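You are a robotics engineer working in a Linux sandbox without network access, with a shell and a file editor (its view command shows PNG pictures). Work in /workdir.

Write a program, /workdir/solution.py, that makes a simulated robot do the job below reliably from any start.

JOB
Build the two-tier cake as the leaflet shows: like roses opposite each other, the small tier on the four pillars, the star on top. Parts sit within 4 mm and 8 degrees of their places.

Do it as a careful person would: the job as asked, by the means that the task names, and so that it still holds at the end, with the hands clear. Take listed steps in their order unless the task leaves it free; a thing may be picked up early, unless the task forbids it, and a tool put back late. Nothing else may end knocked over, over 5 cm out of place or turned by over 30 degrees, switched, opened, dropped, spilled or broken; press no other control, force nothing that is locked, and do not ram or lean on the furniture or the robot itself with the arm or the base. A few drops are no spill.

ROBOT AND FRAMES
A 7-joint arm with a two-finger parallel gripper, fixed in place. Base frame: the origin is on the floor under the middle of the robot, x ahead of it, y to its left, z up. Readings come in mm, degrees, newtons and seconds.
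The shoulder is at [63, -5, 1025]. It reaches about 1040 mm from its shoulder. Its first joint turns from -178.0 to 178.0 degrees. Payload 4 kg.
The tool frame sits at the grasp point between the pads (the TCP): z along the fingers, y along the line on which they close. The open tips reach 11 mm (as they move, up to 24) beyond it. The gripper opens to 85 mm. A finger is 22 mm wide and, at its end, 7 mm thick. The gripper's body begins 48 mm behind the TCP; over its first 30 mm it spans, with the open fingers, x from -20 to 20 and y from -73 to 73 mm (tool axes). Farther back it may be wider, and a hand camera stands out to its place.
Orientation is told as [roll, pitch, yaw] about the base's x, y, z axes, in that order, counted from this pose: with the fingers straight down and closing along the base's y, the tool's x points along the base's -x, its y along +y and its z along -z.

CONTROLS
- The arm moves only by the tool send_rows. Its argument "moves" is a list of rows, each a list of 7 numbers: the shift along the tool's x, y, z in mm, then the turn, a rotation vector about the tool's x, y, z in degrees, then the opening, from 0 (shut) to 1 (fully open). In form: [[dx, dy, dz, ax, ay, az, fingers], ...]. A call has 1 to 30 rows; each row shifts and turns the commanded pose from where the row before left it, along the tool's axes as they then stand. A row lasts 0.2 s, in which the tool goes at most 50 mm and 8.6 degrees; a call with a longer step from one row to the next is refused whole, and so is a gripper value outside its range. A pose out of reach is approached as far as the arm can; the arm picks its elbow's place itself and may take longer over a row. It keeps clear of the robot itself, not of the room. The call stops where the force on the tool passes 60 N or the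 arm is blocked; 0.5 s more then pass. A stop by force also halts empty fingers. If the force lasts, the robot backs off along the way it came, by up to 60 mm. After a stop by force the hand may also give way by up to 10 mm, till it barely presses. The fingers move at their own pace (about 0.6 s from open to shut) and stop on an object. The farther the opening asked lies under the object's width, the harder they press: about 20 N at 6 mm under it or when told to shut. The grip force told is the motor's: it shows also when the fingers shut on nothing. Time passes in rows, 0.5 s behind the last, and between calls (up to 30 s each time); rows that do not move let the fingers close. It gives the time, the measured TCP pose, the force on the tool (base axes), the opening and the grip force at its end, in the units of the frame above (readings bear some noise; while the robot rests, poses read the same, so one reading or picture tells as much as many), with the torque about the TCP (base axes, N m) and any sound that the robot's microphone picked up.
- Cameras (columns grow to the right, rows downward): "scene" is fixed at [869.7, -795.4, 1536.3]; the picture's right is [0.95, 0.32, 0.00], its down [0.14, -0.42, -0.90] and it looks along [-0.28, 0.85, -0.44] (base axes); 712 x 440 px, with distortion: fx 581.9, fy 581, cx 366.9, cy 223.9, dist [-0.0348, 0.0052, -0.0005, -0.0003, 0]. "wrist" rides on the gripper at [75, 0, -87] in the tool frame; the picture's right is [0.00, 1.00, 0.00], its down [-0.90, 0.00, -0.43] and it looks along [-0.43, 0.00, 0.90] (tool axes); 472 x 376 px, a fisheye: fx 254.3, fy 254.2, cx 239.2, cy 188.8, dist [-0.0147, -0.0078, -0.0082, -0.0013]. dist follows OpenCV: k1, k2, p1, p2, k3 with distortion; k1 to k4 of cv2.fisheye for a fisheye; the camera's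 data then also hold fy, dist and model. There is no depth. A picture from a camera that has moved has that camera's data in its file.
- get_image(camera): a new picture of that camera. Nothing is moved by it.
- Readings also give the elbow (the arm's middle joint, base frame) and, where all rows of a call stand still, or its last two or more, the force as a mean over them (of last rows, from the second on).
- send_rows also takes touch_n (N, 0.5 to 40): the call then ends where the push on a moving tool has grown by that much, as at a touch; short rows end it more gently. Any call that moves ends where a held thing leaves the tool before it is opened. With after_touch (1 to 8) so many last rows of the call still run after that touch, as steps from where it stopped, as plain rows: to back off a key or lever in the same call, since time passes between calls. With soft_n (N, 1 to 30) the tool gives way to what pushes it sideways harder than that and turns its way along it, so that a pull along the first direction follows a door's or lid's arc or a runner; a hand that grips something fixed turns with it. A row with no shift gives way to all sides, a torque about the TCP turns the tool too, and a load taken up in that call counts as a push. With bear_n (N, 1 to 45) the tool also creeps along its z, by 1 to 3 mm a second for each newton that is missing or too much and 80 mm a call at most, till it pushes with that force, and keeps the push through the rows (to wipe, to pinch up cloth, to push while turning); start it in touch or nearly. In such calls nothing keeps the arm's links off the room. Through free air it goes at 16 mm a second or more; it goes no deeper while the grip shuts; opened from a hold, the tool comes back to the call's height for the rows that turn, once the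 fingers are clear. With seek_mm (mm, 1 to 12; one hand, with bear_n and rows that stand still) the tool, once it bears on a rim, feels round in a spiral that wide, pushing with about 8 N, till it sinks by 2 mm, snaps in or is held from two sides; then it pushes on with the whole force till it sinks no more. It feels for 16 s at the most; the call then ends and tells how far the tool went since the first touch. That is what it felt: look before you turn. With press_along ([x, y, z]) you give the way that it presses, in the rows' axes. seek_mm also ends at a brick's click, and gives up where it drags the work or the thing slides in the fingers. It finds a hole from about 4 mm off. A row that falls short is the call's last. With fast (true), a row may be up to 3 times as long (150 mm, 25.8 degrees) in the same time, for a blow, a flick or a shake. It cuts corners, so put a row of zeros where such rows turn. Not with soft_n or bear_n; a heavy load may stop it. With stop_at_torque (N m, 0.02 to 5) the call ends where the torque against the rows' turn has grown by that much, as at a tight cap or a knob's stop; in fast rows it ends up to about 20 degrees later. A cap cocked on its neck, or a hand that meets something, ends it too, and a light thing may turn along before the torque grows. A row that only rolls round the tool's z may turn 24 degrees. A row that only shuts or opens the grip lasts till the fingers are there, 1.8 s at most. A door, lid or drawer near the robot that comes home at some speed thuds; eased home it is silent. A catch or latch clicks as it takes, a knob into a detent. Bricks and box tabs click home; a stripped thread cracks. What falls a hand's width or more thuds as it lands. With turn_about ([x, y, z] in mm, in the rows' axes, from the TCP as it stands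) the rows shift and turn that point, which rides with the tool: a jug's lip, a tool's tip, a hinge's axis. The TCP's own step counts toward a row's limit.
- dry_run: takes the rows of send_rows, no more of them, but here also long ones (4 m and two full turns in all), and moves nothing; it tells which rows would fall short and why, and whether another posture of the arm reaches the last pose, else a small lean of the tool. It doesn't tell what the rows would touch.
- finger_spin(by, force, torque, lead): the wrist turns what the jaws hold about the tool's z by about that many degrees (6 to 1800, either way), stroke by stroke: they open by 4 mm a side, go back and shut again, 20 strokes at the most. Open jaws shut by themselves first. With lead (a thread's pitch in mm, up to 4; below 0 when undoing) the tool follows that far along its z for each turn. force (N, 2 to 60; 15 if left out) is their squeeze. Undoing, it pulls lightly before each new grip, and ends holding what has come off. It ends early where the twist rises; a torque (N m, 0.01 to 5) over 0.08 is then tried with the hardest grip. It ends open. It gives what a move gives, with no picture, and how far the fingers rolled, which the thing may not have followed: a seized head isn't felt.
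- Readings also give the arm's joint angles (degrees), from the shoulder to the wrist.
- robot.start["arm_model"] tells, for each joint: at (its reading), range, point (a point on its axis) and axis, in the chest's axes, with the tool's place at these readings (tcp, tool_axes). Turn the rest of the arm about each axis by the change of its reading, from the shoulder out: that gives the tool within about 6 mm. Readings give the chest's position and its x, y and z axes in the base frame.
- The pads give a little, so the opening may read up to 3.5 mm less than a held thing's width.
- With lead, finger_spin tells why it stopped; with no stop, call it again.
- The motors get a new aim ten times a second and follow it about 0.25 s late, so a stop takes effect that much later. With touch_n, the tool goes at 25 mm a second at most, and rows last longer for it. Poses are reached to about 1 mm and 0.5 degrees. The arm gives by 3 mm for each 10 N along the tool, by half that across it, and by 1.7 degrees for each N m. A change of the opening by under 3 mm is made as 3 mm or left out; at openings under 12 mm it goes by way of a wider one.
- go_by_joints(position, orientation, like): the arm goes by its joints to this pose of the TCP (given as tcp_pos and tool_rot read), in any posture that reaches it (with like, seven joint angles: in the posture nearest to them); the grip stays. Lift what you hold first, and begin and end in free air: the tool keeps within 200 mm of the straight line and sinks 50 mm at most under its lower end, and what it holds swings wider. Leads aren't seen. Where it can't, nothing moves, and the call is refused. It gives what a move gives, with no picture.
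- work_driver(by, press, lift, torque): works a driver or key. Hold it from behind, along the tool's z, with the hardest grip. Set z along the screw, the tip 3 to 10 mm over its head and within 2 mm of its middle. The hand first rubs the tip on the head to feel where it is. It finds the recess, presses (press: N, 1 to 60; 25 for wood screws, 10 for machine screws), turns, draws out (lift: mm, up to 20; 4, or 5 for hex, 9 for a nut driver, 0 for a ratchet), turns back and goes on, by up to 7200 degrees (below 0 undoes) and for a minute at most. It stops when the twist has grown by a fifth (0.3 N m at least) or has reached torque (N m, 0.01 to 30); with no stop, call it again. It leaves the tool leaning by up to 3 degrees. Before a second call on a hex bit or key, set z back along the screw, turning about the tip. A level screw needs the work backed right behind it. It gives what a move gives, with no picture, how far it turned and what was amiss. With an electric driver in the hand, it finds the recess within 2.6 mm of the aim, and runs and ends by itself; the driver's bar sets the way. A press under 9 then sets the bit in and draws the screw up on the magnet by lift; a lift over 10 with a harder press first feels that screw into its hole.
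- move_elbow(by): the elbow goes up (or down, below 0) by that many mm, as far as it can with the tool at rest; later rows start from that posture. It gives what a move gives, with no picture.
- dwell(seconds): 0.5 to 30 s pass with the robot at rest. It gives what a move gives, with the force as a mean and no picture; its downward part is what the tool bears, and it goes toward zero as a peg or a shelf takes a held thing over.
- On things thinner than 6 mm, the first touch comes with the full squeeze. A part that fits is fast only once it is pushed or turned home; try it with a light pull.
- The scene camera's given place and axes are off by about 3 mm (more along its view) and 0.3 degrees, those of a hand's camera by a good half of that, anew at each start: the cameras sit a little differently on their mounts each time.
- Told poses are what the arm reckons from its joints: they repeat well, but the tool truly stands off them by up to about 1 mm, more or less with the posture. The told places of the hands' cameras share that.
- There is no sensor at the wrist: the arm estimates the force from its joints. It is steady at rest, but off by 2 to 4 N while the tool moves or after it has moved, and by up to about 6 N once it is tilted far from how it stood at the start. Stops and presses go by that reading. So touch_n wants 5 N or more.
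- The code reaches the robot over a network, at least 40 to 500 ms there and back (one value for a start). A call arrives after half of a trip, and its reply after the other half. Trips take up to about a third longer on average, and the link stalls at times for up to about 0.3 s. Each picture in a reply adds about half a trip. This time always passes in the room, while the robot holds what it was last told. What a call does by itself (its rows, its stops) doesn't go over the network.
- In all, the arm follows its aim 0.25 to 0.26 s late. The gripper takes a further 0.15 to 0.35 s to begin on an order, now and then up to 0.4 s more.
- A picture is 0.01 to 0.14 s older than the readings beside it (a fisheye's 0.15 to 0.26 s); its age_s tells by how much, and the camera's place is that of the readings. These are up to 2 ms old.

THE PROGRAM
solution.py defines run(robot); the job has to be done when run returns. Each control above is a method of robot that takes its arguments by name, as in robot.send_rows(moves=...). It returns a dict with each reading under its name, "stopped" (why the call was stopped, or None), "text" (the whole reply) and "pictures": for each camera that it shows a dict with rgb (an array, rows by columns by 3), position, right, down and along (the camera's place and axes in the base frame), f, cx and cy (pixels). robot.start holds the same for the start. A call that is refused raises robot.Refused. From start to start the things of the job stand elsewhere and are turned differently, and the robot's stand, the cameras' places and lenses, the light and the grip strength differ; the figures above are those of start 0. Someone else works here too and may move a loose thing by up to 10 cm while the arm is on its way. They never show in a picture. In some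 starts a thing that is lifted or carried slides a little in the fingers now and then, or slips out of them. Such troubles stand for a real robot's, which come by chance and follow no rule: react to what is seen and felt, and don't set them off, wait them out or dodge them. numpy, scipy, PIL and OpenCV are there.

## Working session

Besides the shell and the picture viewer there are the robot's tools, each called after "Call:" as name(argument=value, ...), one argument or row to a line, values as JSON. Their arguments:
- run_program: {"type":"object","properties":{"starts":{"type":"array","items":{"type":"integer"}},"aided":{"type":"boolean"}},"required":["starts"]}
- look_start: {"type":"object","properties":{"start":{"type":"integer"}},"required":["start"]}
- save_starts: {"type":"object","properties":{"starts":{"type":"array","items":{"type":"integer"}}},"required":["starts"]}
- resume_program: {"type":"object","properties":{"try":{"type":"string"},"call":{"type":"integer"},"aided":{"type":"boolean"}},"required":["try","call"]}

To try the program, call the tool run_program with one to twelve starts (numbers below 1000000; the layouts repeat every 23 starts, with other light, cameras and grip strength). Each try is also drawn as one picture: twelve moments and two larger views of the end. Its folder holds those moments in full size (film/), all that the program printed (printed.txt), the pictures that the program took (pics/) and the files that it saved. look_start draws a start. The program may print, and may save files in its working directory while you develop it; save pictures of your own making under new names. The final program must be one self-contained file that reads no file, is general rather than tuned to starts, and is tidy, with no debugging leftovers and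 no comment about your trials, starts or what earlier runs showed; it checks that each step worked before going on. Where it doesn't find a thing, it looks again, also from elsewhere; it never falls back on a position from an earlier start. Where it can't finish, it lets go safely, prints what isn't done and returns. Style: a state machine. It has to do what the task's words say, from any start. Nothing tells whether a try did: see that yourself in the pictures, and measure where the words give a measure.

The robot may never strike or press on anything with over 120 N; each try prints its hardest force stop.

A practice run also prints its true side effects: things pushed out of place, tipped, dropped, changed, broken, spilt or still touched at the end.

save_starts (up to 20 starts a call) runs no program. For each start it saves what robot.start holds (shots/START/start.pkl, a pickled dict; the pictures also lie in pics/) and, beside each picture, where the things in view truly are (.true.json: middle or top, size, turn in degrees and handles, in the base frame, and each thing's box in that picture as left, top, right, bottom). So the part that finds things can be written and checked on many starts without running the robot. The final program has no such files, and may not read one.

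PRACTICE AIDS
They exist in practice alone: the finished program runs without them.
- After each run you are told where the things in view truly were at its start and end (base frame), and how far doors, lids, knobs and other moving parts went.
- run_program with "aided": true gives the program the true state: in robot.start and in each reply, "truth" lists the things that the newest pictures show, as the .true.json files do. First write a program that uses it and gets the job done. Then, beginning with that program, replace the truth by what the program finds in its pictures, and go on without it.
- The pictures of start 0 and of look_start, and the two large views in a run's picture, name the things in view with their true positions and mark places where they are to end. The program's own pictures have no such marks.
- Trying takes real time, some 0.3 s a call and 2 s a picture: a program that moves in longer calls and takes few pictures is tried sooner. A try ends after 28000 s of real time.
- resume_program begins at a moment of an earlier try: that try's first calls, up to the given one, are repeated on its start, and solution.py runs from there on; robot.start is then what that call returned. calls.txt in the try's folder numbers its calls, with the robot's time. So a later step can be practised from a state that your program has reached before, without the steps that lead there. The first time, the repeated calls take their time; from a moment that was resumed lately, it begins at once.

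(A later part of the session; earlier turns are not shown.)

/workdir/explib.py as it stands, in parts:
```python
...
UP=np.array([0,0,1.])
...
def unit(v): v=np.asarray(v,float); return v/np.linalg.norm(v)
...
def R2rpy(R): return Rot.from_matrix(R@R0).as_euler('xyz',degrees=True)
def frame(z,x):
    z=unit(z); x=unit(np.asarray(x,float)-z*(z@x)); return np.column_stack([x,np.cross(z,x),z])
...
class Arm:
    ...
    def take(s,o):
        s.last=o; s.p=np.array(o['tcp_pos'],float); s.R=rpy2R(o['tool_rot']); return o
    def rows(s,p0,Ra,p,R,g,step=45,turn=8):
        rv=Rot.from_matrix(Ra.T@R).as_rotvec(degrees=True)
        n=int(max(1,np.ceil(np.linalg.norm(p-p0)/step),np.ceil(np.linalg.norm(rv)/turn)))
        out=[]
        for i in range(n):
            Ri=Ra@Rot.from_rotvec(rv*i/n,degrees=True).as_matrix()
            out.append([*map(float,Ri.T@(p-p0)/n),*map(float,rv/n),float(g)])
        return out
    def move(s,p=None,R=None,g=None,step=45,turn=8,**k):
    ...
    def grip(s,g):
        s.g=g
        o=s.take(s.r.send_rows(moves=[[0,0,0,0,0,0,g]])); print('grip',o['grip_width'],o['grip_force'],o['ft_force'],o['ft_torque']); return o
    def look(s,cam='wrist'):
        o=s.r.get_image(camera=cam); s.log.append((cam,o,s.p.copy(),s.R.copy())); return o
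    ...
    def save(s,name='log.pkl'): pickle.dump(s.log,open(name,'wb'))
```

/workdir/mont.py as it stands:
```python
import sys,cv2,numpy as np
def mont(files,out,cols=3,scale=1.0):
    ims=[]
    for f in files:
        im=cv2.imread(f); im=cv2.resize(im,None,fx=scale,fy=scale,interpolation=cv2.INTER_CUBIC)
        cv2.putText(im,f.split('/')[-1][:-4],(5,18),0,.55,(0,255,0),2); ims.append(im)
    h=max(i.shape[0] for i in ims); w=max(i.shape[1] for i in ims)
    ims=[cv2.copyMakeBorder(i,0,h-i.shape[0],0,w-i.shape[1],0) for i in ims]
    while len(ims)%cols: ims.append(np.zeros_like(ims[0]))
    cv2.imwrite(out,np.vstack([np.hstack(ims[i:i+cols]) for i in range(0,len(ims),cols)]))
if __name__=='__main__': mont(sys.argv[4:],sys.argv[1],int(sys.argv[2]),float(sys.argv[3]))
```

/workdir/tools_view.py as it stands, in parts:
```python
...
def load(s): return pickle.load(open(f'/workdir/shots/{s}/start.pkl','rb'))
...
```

View /workdir/v/a.png

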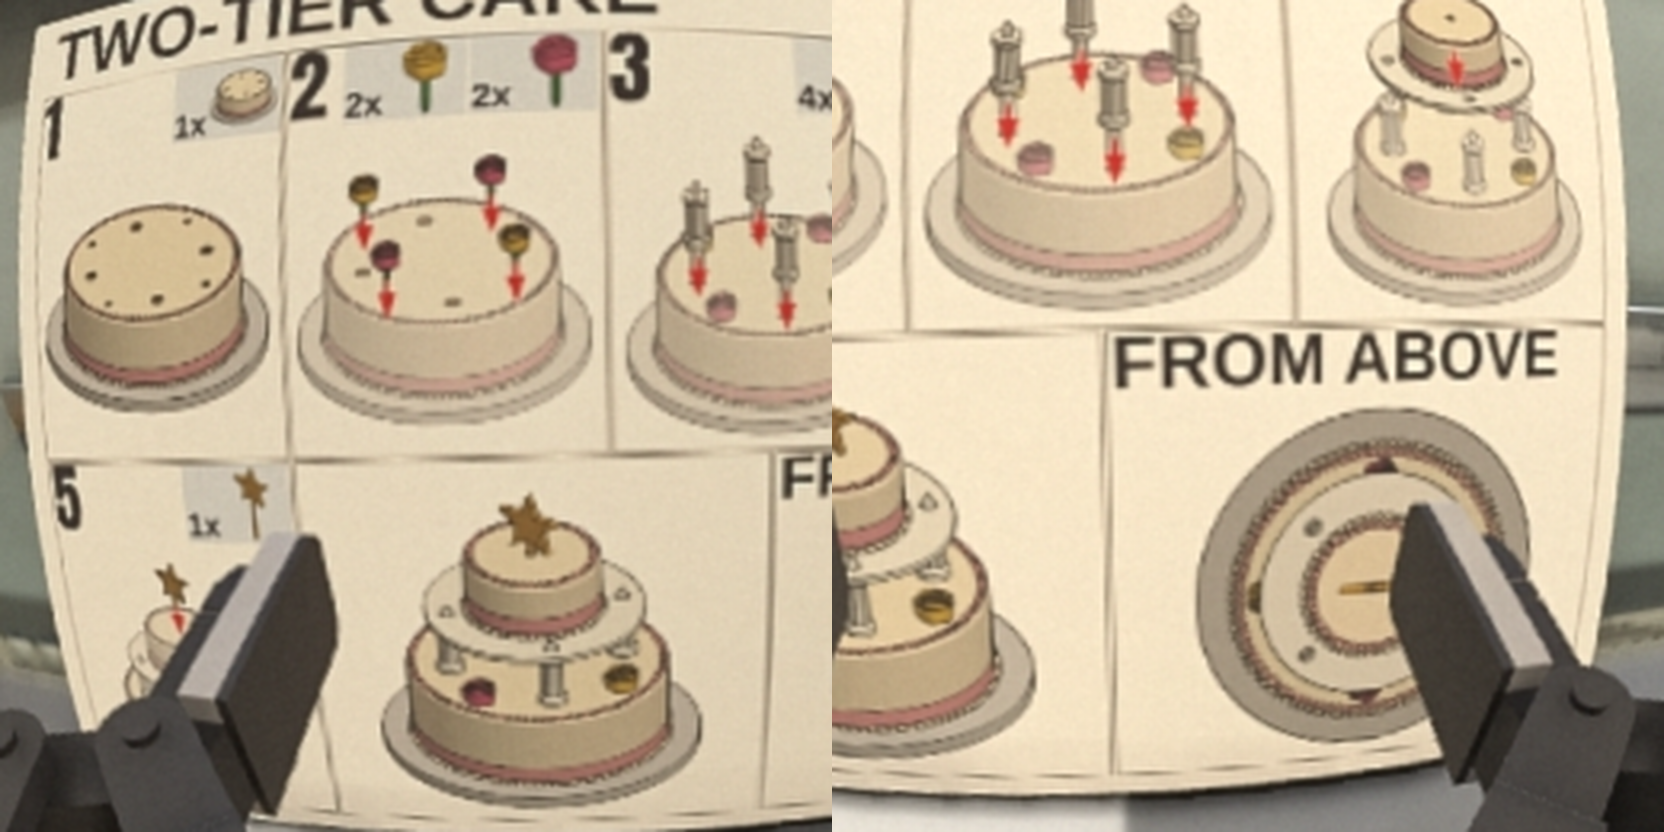

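View /workdir/runs/004_start1/film.png

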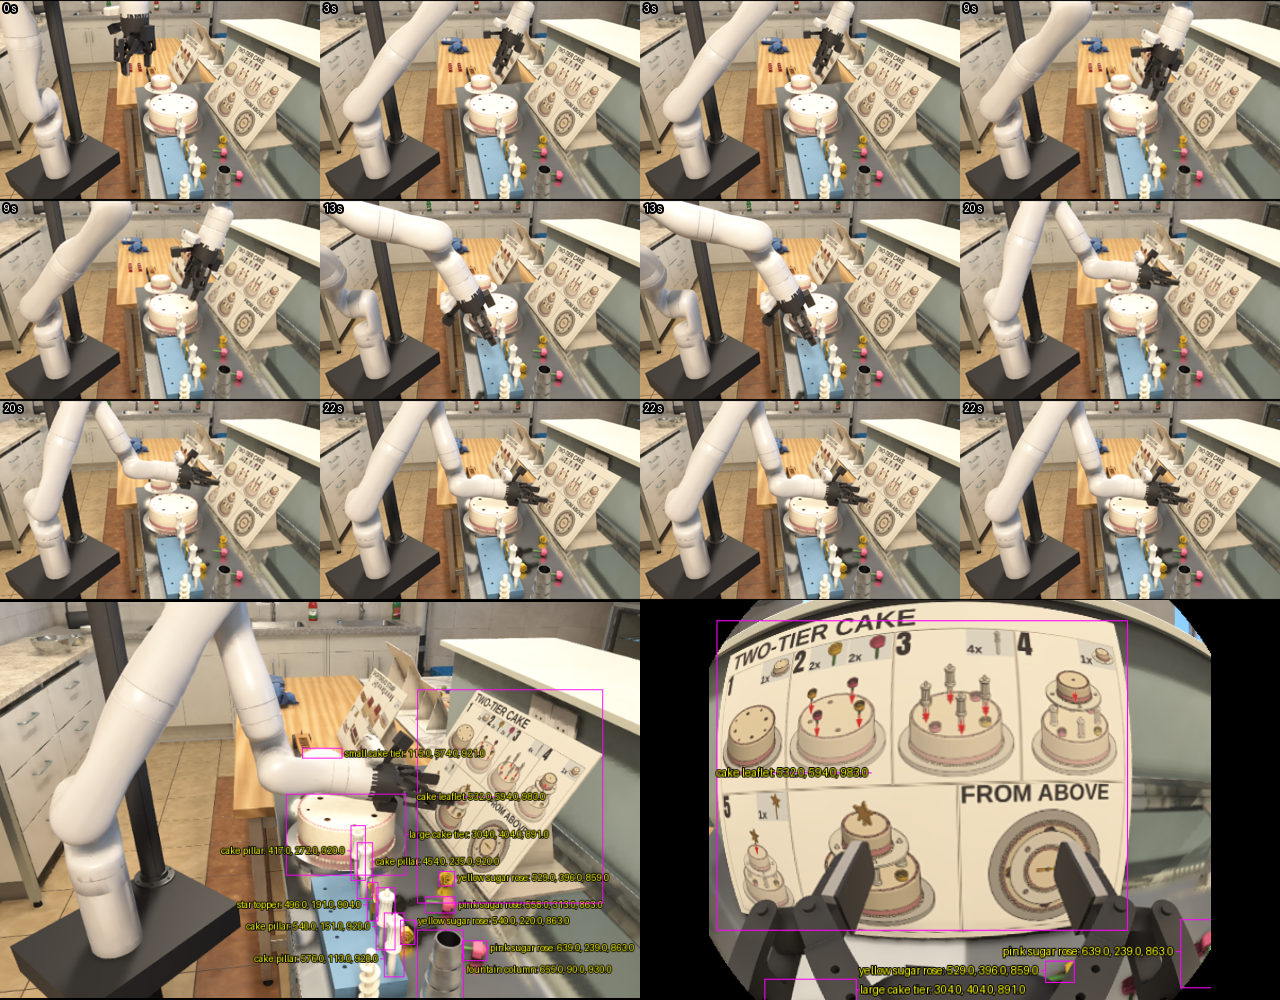

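```bash
cd /workdir; cat > camlib.py <<'E'
import numpy as np, cv2, json, pickle
U=np.array([1,-1,0])/2**.5; V=np.array([1,1,0])/2**.5; UP=np.array([0,0,1.])
class Cam:
    def __init__(s,d):
        s.d=d; s.p=np.array(d['position'],float); A=np.array([d['right'],d['down'],d['along']],float)
        u,_,vt=np.linalg.svd(A); s.A=u@vt
        s.f=np.array([d['f'],d['fy']]); s.c=np.array([d['cx'],d['cy']]); s.k=np.array(d['dist'],float); s.fish=d['model']=='fisheye'; s.rgb=d.get('rgb')
    def project(s,P):
        q=(np.asarray(P,float)-s.p)@s.A.T
        if s.fish:
            r=np.hypot(q[...,0],q[...,1]); t=np.arctan2(r,q[...,2]); t2=t*t
            td=t*(1+t2*(s.k[0]+t2*(s.k[1]+t2*(s.k[2]+t2*s.k[3]))))
            return q[...,:2]*(td/np.maximum(r,1e-9))[...,None]*s.f+s.c
        x=q[...,0]/q[...,2]; y=q[...,1]/q[...,2]; r2=x*x+y*y; k=s.k
        g=1+k[0]*r2+k[1]*r2**2+k[4]*r2**3
        return np.stack([x*g+2*k[2]*x*y+k[3]*(r2+2*x*x),y*g+k[2]*(r2+2*y*y)+2*k[3]*x*y],-1)*s.f+s.c
    def ray(s,uv):
        m=(np.asarray(uv,float)-s.c)/s.f
        if s.fish:
            td=np.linalg.norm(m,axis=-1); t=td.copy()
            for _ in range(12):
                t2=t*t; t=td/(1+t2*(s.k[0]+t2*(s.k[1]+t2*(s.k[2]+t2*s.k[3]))))
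            q=np.concatenate([m*(np.sin(t)/np.maximum(td,1e-9))[...,None],np.cos(t)[...,None]],-1)
        else:
            n=m.copy()
            for _ in range(8):
                r2=(n*n).sum(-1,keepdims=True); n=m/(1+s.k[0]*r2+s.k[1]*r2*r2)
            q=np.concatenate([n,np.ones_like(n[...,:1])],-1); q/=np.linalg.norm(q,axis=-1,keepdims=True)
        return q@s.A
    def plane(s,uv,z):
        r=s.ray(uv); return s.p+r*((z-s.p[2])/r[...,2])[...,None]
    def rect(s,o,ex,ey,xr,yr,res):
        x=np.arange(xr[0],xr[1],res); y=np.arange(yr[1],yr[0],-res)
        P=o+x[None,:,None]*ex+y[:,None,None]*ey
        uv=s.project(P).astype(np.float32)
        return cv2.remap(s.rgb,uv[...,0],uv[...,1],cv2.INTER_CUBIC)
def loadcam(path):
    d=json.load(open(path+'.json')); d['rgb']=cv2.imread(path+'.png')[...,::-1].copy(); return Cam(d)
def grid(im,xr,yr,res,step=10):
    im=im[...,::-1].copy()
    for x in range(int(np.ceil(xr[0]/step))*step,int(xr[1]),step):
        c=int(round((x-xr[0])/res)); im[::4,c:c+1]=(0,0,255)
        if x%(2*step)==0: cv2.putText(im,str(x),(c+2,12),0,.4,(0,255,0),1)
    for y in range(int(np.ceil(yr[0]/step))*step,int(yr[1]),step):
        r=int(round((yr[1]-y)/res)); im[r:r+1,::4]=(0,0,255)
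        if y%(2*step)==0: cv2.putText(im,str(y),(0,r-2),0,.4,(0,255,0),1)
    return im
def triang(cams,uvs):
    M=np.zeros((3,3)); b=np.zeros(3)
    for c,uv in zip(cams,uvs):
        r=c.ray(uv); Q=np.eye(3)-np.outer(r,r); M+=Q; b+=Q@c.p
    return np.linalg.solve(M,b)
E
python3 -c "
from camlib import *
D='runs/004_start1/pics/'
for n in ['000','002','005','010']:
    c=loadcam(D+n+'_wrist'); o=np.array([304,404,932.])
    im=c.rect(o,U,V,(-110,110),(-110,110),.25); g=im.min(2)
    m=(g<130).astype(np.uint8); N,L,S,C=cv2.connectedComponentsWithStats(m)
    out=[]
    for i in range(1,N):
        p=np.array([-110+C[i][0]*.25,110-C[i][1]*.25])
        if np.hypot(*p)<92 and S[i,4]>50: out.append((p.round(1).tolist(),round(np.hypot(*p),1),round(2*(S[i,4]/np.pi)**.5*.25,1)))
    print(n,out)
o=np.array([496,191,0.])
a=grid(loadcam(D+'014_wrist').rect(o,U,UP,(-140,140),(860,1000),.2),(-140,140),(860,1000),.2)
b=grid(loadcam(D+'010_wrist').rect(o+UP*885,U,V,(-140,140),(-100,40),.2),(-140,140),(-100,40),.2)
cv2.imwrite('v/a.png',np.vstack([a,b]))
c1,c2=loadcam(D+'010_wrist'),loadcam(D+'014_wrist')
for p,q in zip([(200,238),(271,233),(350,230),(434,230)],[(206,825),(337,816),(482,817),(612,827)]):
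    P=triang([c1,c2],[np.array(p)/1.7-.2,(np.array(q)-[0,639])/1.7-.2]); print(((P-o)@U).round(1),((P-o)@V).round(1),P[2].round(1))
"
```

```text
000 [([-3.2, 80.2], np.float64(80.3), np.float64(5.8)), ([44.2, 48.9], np.float64(65.9), np.float64(11.6)), ([-50.3, 48.6], np.float64(69.9), np.float64(11.4)), ([76.1, 1.8], np.float64(76.1), np.float64(6.4)), ([-81.6, 1.2], np.float64(81.6), np.float64(6.1)), ([44.8, -45.6], np.float64(63.9), np.float64(11.7)), ([-49.7, -46.0], np.float64(67.7), np.float64(11.7)), ([-2.4, -77.4], np.float64(77.4), np.float64(6.4))]
002 [([-8.3, 77.7], np.float64(78.1), np.float64(97.8)), ([-0.9, 80.1], np.float64(80.1), np.float64(6.9)), ([46.7, 48.3], np.float64(67.2), np.float64(12.3)), ([-48.2, 47.8], np.float64(67.9), np.float64(12.3)), ([78.8, 0.8], np.float64(78.8), np.float64(6.9)), ([-79.7, 0.2], np.float64(79.7), np.float64(6.8)), ([47.1, -46.7], np.float64(66.3), np.float64(12.2)), ([-47.8, -47.1], np.float64(67.1), np.float64(12.1)), ([-0.2, -78.6], np.float64(78.6), np.float64(6.9))]
005 [([1.5, 77.9], np.float64(77.9), np.float64(96.0)), ([-0.4, 79.8], np.float64(79.8), np.float64(7.0)), ([47.2, 48.1], np.float64(67.4), np.float64(12.3)), ([-47.7, 47.7], np.float64(67.5), np.float64(12.3)), ([79.2, 0.8], np.float64(79.2), np.float64(7.0)), ([-79.2, 0.2], np.float64(79.2), np.float64(6.8)), ([47.6, -46.9], np.float64(66.8), np.float64(12.3)), ([-47.3, -47.2], np.float64(66.8), np.float64(12.2)), ([0.3, -78.7], np.float64(78.7), np.float64(7.0))]
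010 [([9.1, 83.3], np.float64(83.8), np.float64(101.5)), ([-4.5, 80.3], np.float64(80.4), np.float64(7.7)), ([43.4, 48.6], np.float64(65.2), np.float64(12.8)), ([-51.8, 48.1], np.float64(70.7), np.float64(12.7)), ([75.5, 1.0], np.float64(75.5), np.float64(7.0)), ([-83.3, 0.4], np.float64(83.3), np.float64(6.7)), ([43.9, -46.8], np.float64(64.1), np.float64(12.1)), ([-51.2, -47.1], np.float64(69.6), np.float64(11.9)), ([-3.4, -78.8], np.float64(78.9), np.float64(6.7))]
91.7 -59.0 879.2
30.0 -59.5 880.2
-30.6 -59.8 880.9
-91.5 -59.7 880.2
```

View /workdir/v/a.png

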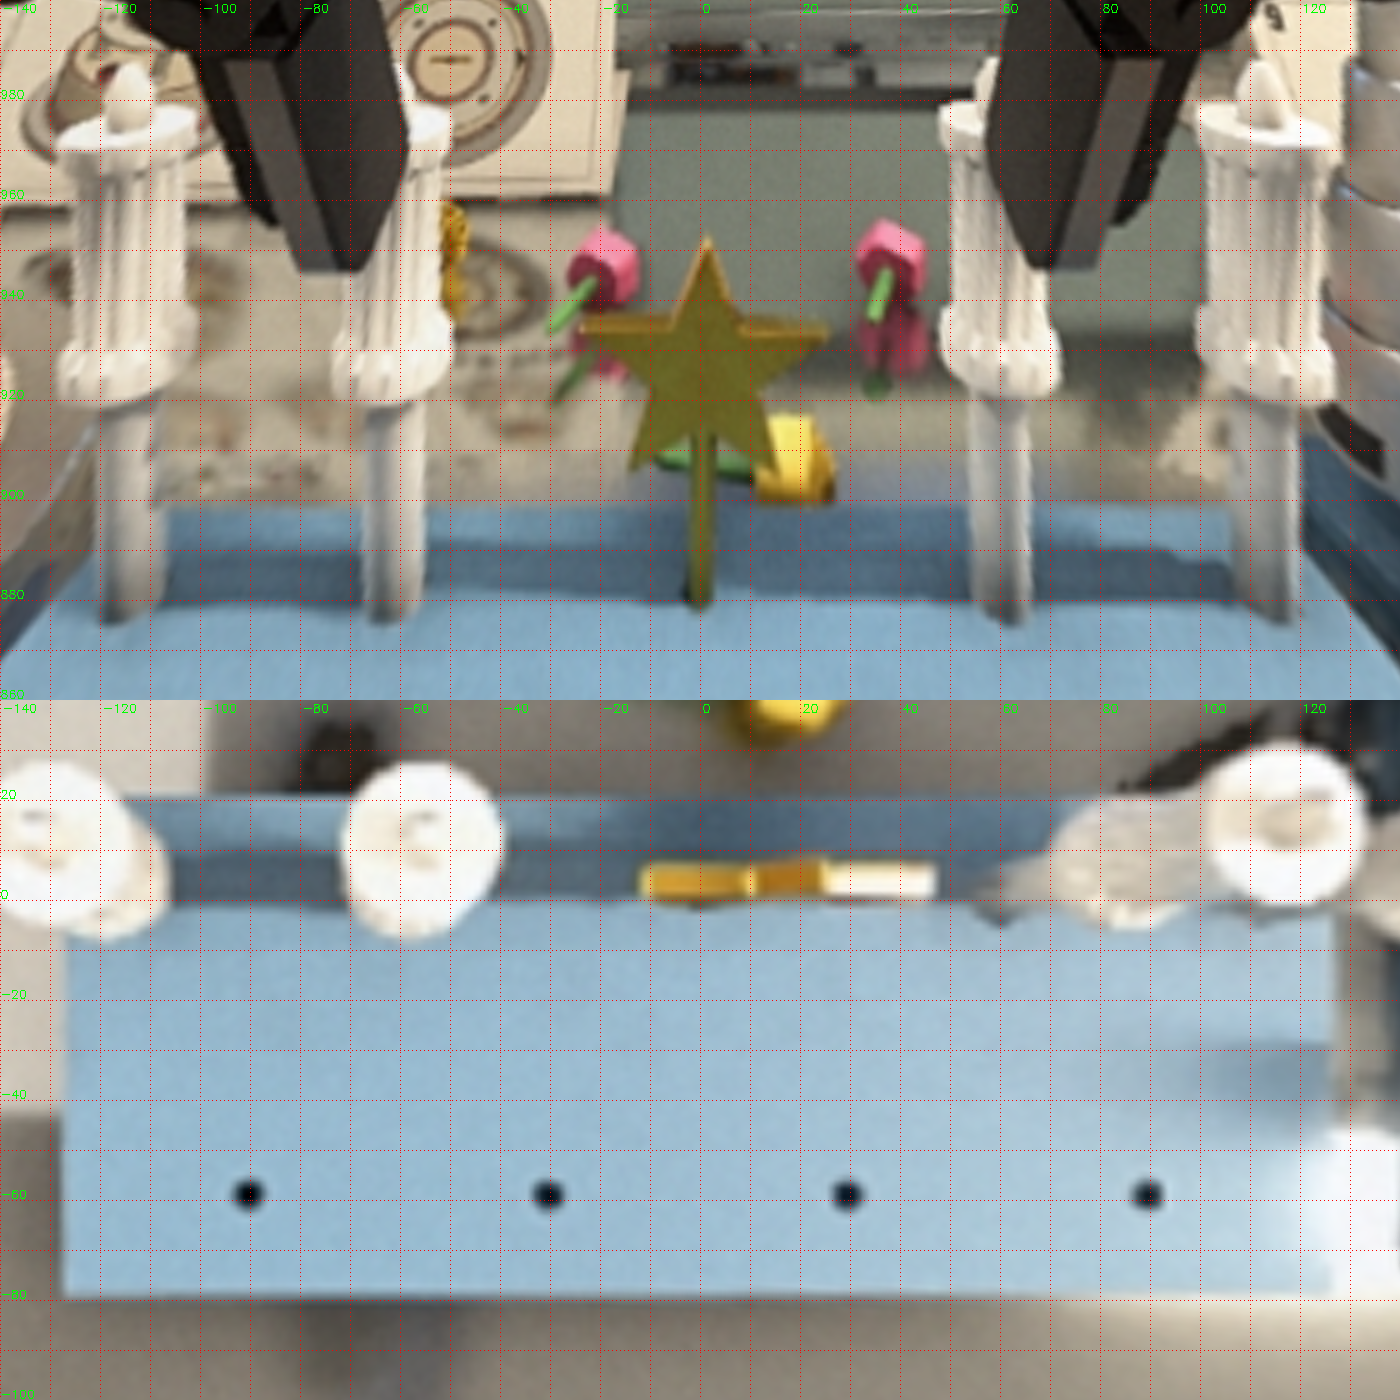

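```bash
cd /workdir; cat explib.py > solution.py; cat >> solution.py <<'E'
def run(robot):
    a=Arm(robot)
    star=np.array([496,191,850.])
    def show(o): print('   ',o['time_s'],o['tcp_pos'],o['tool_rot'],o['ft_force'],o['grip_width'],o['grip_force'])
    sc=robot.start['pictures']['scene']
    Rd=frame(-UP,V)
    print(robot.dry_run(moves=a.rows(a.p,a.R,a.p,frame(-UP,U),1,4000,170))['text'])
    print(robot.dry_run(moves=a.rows(a.p,a.R,a.p,frame(-UP,-U),1,4000,170))['text'])
    o=a.take(robot.go_by_joints(position=list(star+UP*300-V*50),orientation=list(R2rpy(Rd)),like=[15,20,0,80,0,80,0])); print(o['text'])
    show(robot.dwell(seconds=.5)); show(robot.dwell(seconds=.5))
    p0=star+UP*300-V*50
    for i in range(3):
        show(robot.send_rows(moves=[[40,0,0,0,0,0,1]]*2)); show(robot.dwell(seconds=.5)); show(robot.dwell(seconds=.5))
        show(robot.send_rows(moves=[[-40,0,0,0,0,0,1]]*2)); show(robot.send_rows(moves=[[0,0,0,0,0,0,1]])); show(robot.dwell(seconds=.5))
    for i in range(4): show(robot.send_rows(moves=[[0.3,0,0,0,0,0,1]]))
    a.take(robot.dwell(seconds=.5))
    c=np.array(sc['position']); d=unit(np.array(sc['along'])*[1,1,0]); r=np.array(sc['right'])
    P=c+d*400; P[2]=1180
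    print(P)
    a.move(P,frame(-UP,r),g=.45); a.take(robot.dwell(seconds=.5)); a.look('scene'); a.look()
    a.move(P,frame(-UP,d)); a.take(robot.dwell(seconds=.5)); a.look('scene')
    a.grip(.1); a.take(robot.dwell(seconds=.5));a.look('scene'); a.look()
    a.move(P,frame(-UP,r),g=.5)
    # pillar
    for q,z,g in [(np.array([540,151,0.]),968,.5),(np.array([496,191,0.]),950,.3)]:
        Rg=frame(-UP,V) if z==968 else frame(-UP,U)
        a.move(q+UP*1100,Rg,g=g); a.move(q+UP*z,step=25); a.take(robot.dwell(seconds=.5)); a.look()
        a.grip(0); a.look(); a.move(q+UP*1130,step=25); a.take(robot.dwell(seconds=.5)); a.look()
        Q=c+d*330; Q[2]=1290
        a.move(Q,frame(-UP,r) if z==968 else frame(-UP,r)); a.take(robot.dwell(seconds=.5)); a.look('scene'); a.look()
        if z==968:
            a.move(q+UP*1100,Rg); a.move(q+UP*1010); a.move(q+UP*(z+2),step=10,touch_n=8); a.grip(g); a.move(q+UP*1100)
    a.save()
E
```

```text
(no output)
```

Call:
run_program(
  starts=[1],
)

```text
start 1: the program ran to its end; ended at 87 s after 71 calls; force stops 0; side effects: tc star is still touched; picture: runs/005_start1/film.png
truly, at the start (base frame, mm): large cake tier middle [304.0, 404.0, 891.0], turned 135.0 degrees; small cake tier middle [115.0, 574.0, 921.0], turned -45.0 degrees; cake pillar middle [417.0, 272.0, 920.0], turned -45.0 degrees; pink sugar rose middle [639.0, 239.0, 863.0], turned 112.0 degrees; cake pillar middle [454.0, 235.0, 920.0], turned -45.0 degrees; pink sugar rose middle [558.0, 313.0, 863.0], turned 113.0 degrees; cake pillar middle [540.0, 151.0, 920.0], turned -45.0 degrees; yellow sugar rose middle [540.0, 220.0, 863.0], turned 34.0 degrees; cake pillar middle [576.0, 113.0, 920.0], turned -45.0 degrees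; yellow sugar rose middle [529.0, 396.0, 859.0], turned 45.0 degrees; star topper middle [496.0, 191.0, 904.0], turned -45.0 degrees; fountain auger middle [592.0, 26.0, 928.0], turned -45.0 degrees; fountain column middle [655.0, 90.0, 930.0], turned -45.0 degrees
truly, at the end (base frame, mm): large cake tier middle [304.0, 404.0, 891.0], turned 135.0 degrees; small cake tier middle [115.0, 574.0, 921.0], turned -45.0 degrees; cake pillar middle [417.0, 272.0, 920.0], turned -45.0 degrees; pink sugar rose middle [639.0, 239.0, 863.0], turned 112.0 degrees; cake pillar middle [454.0, 235.0, 920.0], turned -45.0 degrees; pink sugar rose middle [558.0, 313.0, 863.0], turned 113.0 degrees; cake pillar middle [539.0, 149.0, 920.0], turned -45.0 degrees; yellow sugar rose middle [540.0, 220.0, 863.0], turned 34.0 degrees; cake pillar middle [576.0, 113.0, 920.0], turned -45.0 degrees; yellow sugar rose middle [529.0, 396.0, 859.0], turned 45.0 degrees; star topper middle [555.0, 44.0, 1177.0], turned 2.0 degrees; fountain auger middle [592.0, 26.0, 928.0], turned -45.0 degrees; fountain column middle [655.0, 90.0, 930.0], turned -45.0 degrees; fountain basin middle [739.0, -36.0, 868.0], turned -45.0 degrees
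149.8] [-0.2, 0.0, -134.9] [-1.0, 0.8, 2.6] 85.1 0.1
    29.0 [460.6, 155.8, 1149.8] [-0.2, 0.0, -134.9] [-0.9, 0.8, 2.5] 85.1 0.1
    29.8 [460.6, 155.8, 1149.8] [-0.2, 0.0, -134.9] [-0.9, 0.9, 2.5] 85.1 0.2
    30.7 [460.6, 155.8, 1149.8] [-0.2, 0.0, -134.9] [-0.7, 0.8, 2.5] 85.1 0.2
    31.7 [461.5, 156.3, 1149.8] [-0.2, 0.0, -134.9] [-2.1, 0.2, 3.0] 85.1 0.0
    32.5 [461.5, 156.3, 1149.8] [-0.2, 0.0, -134.9] [-2.0, 0.2, 2.8] 85.1 0.1
[ 555.32510066   -2.61291035 1180.        ]
move err [-0.6  0.9  1.4] 0.2 F [-2.4, 0.6, 3.8] w 38.8 0.0 j [-2.5, 27.5, -5.0, 45.5, 2.4, 106.9, 34.6] None t 36.0 []
move err [ 0.8 -0.9  0.1] 0.23 F [-0.6, 1.8, 3.4] w 38.8 0.1 j [-10.3, 29.1, -22.5, 45.0, 11.3, 107.3, 119.8] None t 41.5 []
grip 9.5 0.0 [-0.7, 1.7, 3.5] [-0.33, -0.13, 0.0]
move err [-0.2  0.2 -0.1] 0.33 F [1.5, 1.3, 3.7] w 42.6 0.0 j [-2.7, 27.9, -4.9, 45.1, 2.2, 107.2, 34.7] None t 48.7 []
move err [-0.7 -1.6 -0.5] 0.17 F [0.7, 1.6, 3.0] w 42.6 0.1 j [12.1, 26.9, -9.2, 62.0, 4.2, 91.3, 24.9] None t 50.9 []
move err [0.  1.3 0.3] 0.0 F [1.8, 1.2, 1.6] w 42.6 0.0 j [11.8, 30.3, -9.2, 80.8, 5.0, 69.2, 23.6] None t 53.5 []
grip 21.3 26.6 [1.7, 1.4, 1.9] [-0.28, 0.24, -0.06]
move err [-0.4  0.   0.8] 0.1 F [-1.3, 1.8, 1.6] w 21.3 27.2 j [12.6, 27.4, -9.3, 55.4, 4.3, 97.4, 24.9] None t 59.1 []
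move err [-26.3  99.4 -76.2] 4.38 F [-0.9, 0.6, 2.8] w 21.3 26.3 j [2.7, 33.8, -6.3, 28.3, 4.3, 117.8, 34.3] None t 61.9 []
move err [-0.3  1.2  0.3] 0.37 F [0.5, 2.3, 2.7] w 21.3 26.8 j [12.1, 27.0, -9.5, 61.6, 4.1, 91.4, 24.7] None t 65.2 []
move err [ 0.7 -0.6  0. ] 0.0 F [-1.4, -1.3, 3.8] w 21.3 26.8 j [12.5, 28.4, -7.5, 75.9, 3.4, 75.8, 25.2] None t 66.5 []
move err [-0.4 -0.7 -0.6] 0.14 F [-0.1, -0.5, 3.0] w 21.3 26.8 j [12.5, 30.0, -7.5, 80.9, 3.7, 69.3, 24.9] None t 68.7 []
grip 42.9 0.1 [-0.1, -0.9, 3.2] [0.02, -0.04, -0.08]
move err [-0.1  0.4  0.4] 0.14 F [-0.3, 0.2, 1.3] w 42.9 0.1 j [13.0, 26.9, -7.7, 61.7, 3.2, 91.4, 25.5] None t 71.2 []
move err [-0.8  0.2  0.5] 0.17 F [0.8, 0.2, 3.2] w 25.8 0.1 j [29.2, 22.3, 9.1, 68.5, -3.4, 89.3, -65.8] None t 74.3 []
move err [-0.6 -0.8 -0.6] 0.44 F [-0.1, 0.9, 4.8] w 25.8 0.1 j [28.9, 27.4, 8.3, 89.0, -4.2, 64.1, -65.1] None t 76.4 []
grip 6.1 25.8 [3.3, 1.7, 3.9] [0.13, 0.06, 0.03]
move err [-0.4 -0.2 -0.5] 0.3 F [1.2, 2.6, 1.8] w 6.1 26.1 j [28.8, 22.7, 9.0, 62.6, -3.4, 95.0, -66.2] None t 81.7 []
move err [-41.2 102.8 -66.8] 33.24 F [0.4, 0.5, 2.5] w 6.1 26.3 j [5.9, 31.3, 2.9, 30.5, -1.6, 118.0, -1.6] None t 85.2 []
```

```bash
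cd /workdir; head -42 runs/005_start1/printed.txt; ls runs/005_start1/pics/*.png | xargs -n1 basename | tr '\n' ' '; python3 -c "
from camlib import *
from scipy.spatial.transform import Rotation as Rot
log=pickle.load(open('runs/005_start1/log.pkl','rb'))
ims=[]
S=[l for l in log if l[0]=='scene']
for k,(cam,o,p,R) in enumerate(S[:3]):
    c=Cam(o['pictures']['scene']); ex=R[:,0] if k==0 else R[:,1]
    xr=(-110,130) if k==0 else (-100,100)
    ims.append(grid(c.rect(p,ex,-R[:,2],xr,(-40,230),.4),xr,(-40,230),.4,20))
cv2.imwrite('v/a.png',np.hstack(ims))
"; f=(runs/005_start1/pics/*wrist.png); python3 mont.py v/b.png 3 1.15 ${f[@]:2:9}
```

```text
would fall short: row 1 (row 1: joint 6, 7 at its end (1 is at the shoulder); short by 1.0 mm and 51.0 degrees; another posture of the arm reaches the last pose)
every row is in reach
time_s: 7.5
tcp_pos: [460.8, 155.7, 1149.5]
tool_rot: [-0.2, -0.2, -134.9]
ft_force: [0.6, 0.2, 2.8]
ft_torque: [-0.08, 0.09, 0.02]
grip_width: 85.1
grip_force: 0.1
joint angles: [13.7, 16.9, -10.8, 67.8, 3.0, 95.9, 21.3]
elbow: [179.0, 23.0, 1428.2]
chest position: [-0.1, 0.0, 1024.7]
chest axes: [[1.0, 0.0, 0.0], [0.0, 1.0, 0.0], [0.0, 0.0, 1.0]]
    8.7 [460.7, 155.7, 1149.8] [-0.2, -0.2, -134.9] [0.6, 0.2, 2.8] 85.1 0.2
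    9.8 [460.7, 155.7, 1149.7] [-0.2, -0.2, -134.9] [0.5, 0.1, 2.8] 85.1 0.1
    10.8 [517.6, 212.3, 1149.8] [-0.3, -0.4, -134.9] [-1.4, 1.6, 2.1] 85.1 0.1
    12.0 [517.4, 212.2, 1149.8] [-0.2, -0.2, -134.8] [-1.3, 1.6, 2.0] 85.1 0.1
    13.2 [517.5, 212.2, 1149.8] [-0.2, -0.2, -134.8] [-1.4, 1.5, 1.8] 85.1 0.1
    14.2 [460.2, 155.2, 1150.0] [-0.2, 0.0, -134.8] [0.3, 0.3, 3.4] 85.1 0.1
    15.1 [460.5, 155.5, 1150.1] [-0.2, -0.2, -134.9] [0.4, 0.2, 3.2] 85.1 0.0
    16.2 [460.5, 155.5, 1150.1] [-0.2, -0.2, -134.9] [0.5, 0.1, 3.3] 85.1 0.2
    17.2 [517.1, 212.2, 1150.5] [-0.2, -0.2, -134.9] [0.3, 1.1, 3.0] 85.1 0.0
    18.4 [517.0, 212.1, 1150.0] [-0.2, 0.0, -134.9] [0.5, 2.0, 3.2] 85.1 0.2
    19.5 [517.1, 211.9, 1150.1] [-0.2, 0.0, -134.9] [0.5, 2.0, 3.0] 85.1 0.0
    20.6 [460.6, 155.4, 1149.9] [-0.2, 0.2, -134.9] [-0.4, 0.9, 1.2] 85.1 0.0
    21.4 [460.6, 155.3, 1149.9] [-0.2, 0.0, -134.9] [-0.7, 0.7, 1.1] 85.1 0.0
    22.6 [460.6, 155.4, 1149.8] [-0.2, 0.0, -134.9] [-0.7, 0.9, 1.3] 85.1 0.0
    23.6 [516.9, 212.1, 1150.1] [-0.2, -0.2, -134.9] [-2.1, 0.1, 1.6] 85.1 0.0
    24.8 [516.8, 212.1, 1150.3] [-0.2, 0.0, -134.9] [-1.9, -0.1, 1.0] 85.1 0.0
    25.9 [516.9, 212.1, 1150.2] [-0.2, 0.0, -134.9] [-2.0, 0.0, 1.1] 85.1 0.1
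    27.0 [460.2, 155.4, 1149.4] [-0.2, 0.2, -134.9] [-0.5, 1.1, 2.8] 85.1 0.1
    27.8 [460.6, 155.8, 1149.8] [-0.2, 0.0, -134.9] [-1.0, 0.8, 2.6] 85.1 0.1
    29.0 [460.6, 155.8, 1149.8] [-0.2, 0.0, -134.9] [-0.9, 0.8, 2.5] 85.1 0.1
    29.8 [460.6, 155.8, 1149.8] [-0.2, 0.0, -134.9] [-0.9, 0.9, 2.5] 85.1 0.2
    30.7 [460.6, 155.8, 1149.8] [-0.2, 0.0, -134.9] [-0.7, 0.8, 2.5] 85.1 0.2
    31.7 [461.5, 156.3, 1149.8] [-0.2, 0.0, -134.9] [-2.1, 0.2, 3.0] 85.1 0.0
    32.5 [461.5, 156.3, 1149.8] [-0.2, 0.0, -134.9] [-2.0, 0.2, 2.8] 85.1 0.1
[ 555.32510066   -2.61291035 1180.        ]
move err [-0.6  0.9  1.4] 0.2 F [-2.4, 0.6, 3.8] w 38.8 0.0 j [-2.5, 27.5, -5.0, 45.5, 2.4, 106.9, 34.6] None t 36.0 []
move err [ 0.8 -0.9  0.1] 0.23 F [-0.6, 1.8, 3.4] w 38.8 0.1 j [-10.3, 29.1, -22.5, 45.0, 11.3, 107.3, 119.8] None t 41.5 []
grip 9.5 0.0 [-0.7, 1.7, 3.5] [-0.33, -0.13, 0.0]
move err [-0.2  0.2 -0.1] 0.33 F [1.5, 1.3, 3.7] w 42.6 0.0 j [-2.7, 27.9, -4.9, 45.1, 2.2, 107.2, 34.7] None t 48.7 []
000_scene.png 000_wrist.png 037_scene.png 038_wrist.png 042_scene.png 045_scene.png 046_wrist.png 052_wrist.png 055_wrist.png 058_wrist.png 062_scene.png 063_wrist.png 074_wrist.png 076_wrist.png 080_wrist.png 084_scene.png 085_wrist.png 
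```

View /workdir/v/a.png

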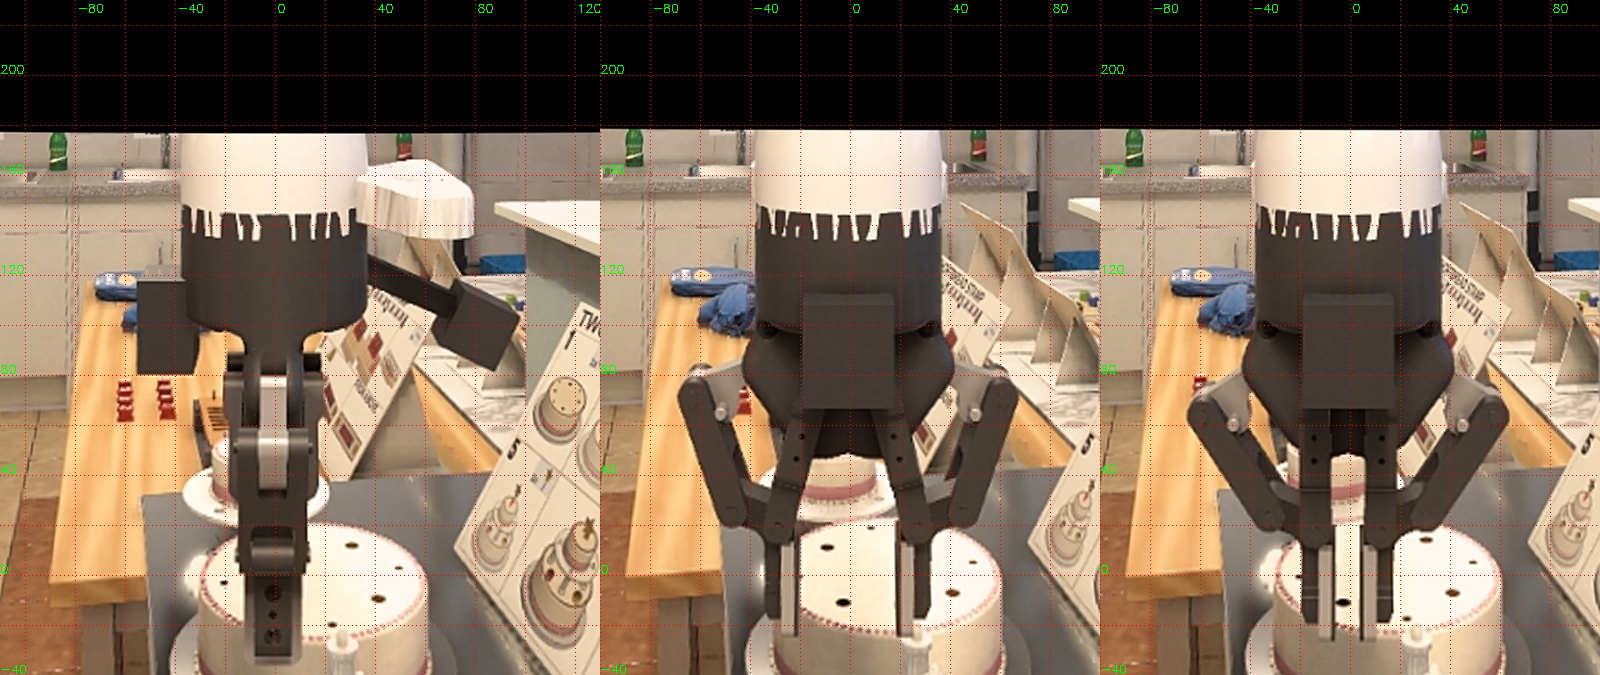

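View /workdir/v/b.png

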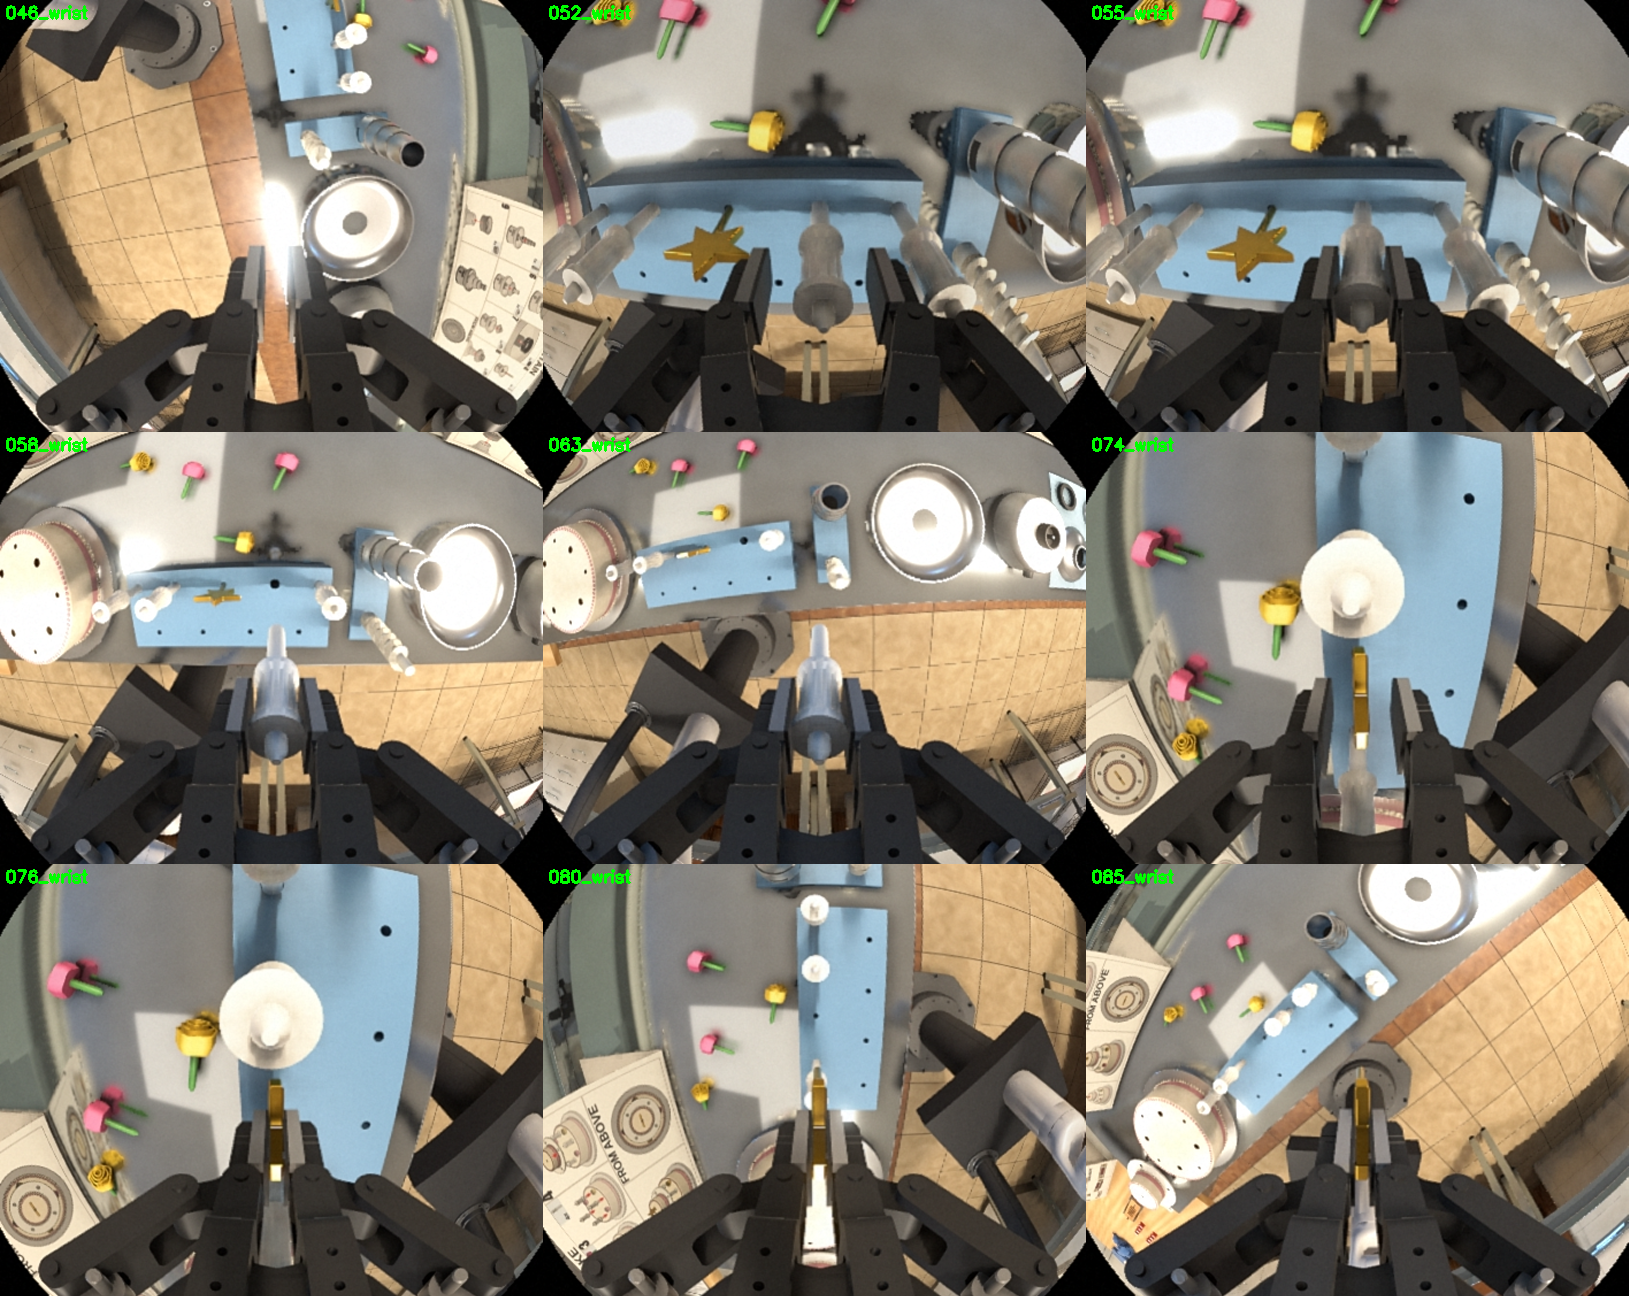

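```bash
cd /workdir; python3 -c "
from camlib import *
log=pickle.load(open('runs/005_start1/log.pkl','rb'))
ims=[]
S=[l for l in log if l[0]=='scene']
for k,(cam,o,p,R) in enumerate(S[3:5]):
    c=Cam(o['pictures']['scene']); ex=R[:,0]
    xr=(-35,35)
    ims.append(grid(c.rect(p,ex,-R[:,2],xr,(-125,25),.17),xr,(-125,25),.17,10))
W=[l for l in log if l[0]=='wrist']
for k in (5,):
    cam,o,p,R=W[k]; c=Cam(o['pictures']['wrist']); xr=(-25,25)
    ims.append(grid(c.rect(p,R[:,1],-R[:,2],xr,(-125,25),.17),xr,(-125,25),.17,10))
c=loadcam('runs/005_start1/pics/076_wrist')
ims.append(grid(c.rect(np.array([540,220,863.]),V,-U,(-25,25),(-37.5,37.5),.085),(-25,25),(-37.5,37.5),.085,5))
cv2.imwrite('v/a.png',np.hstack(ims))
"
```

```text
(no output)
```

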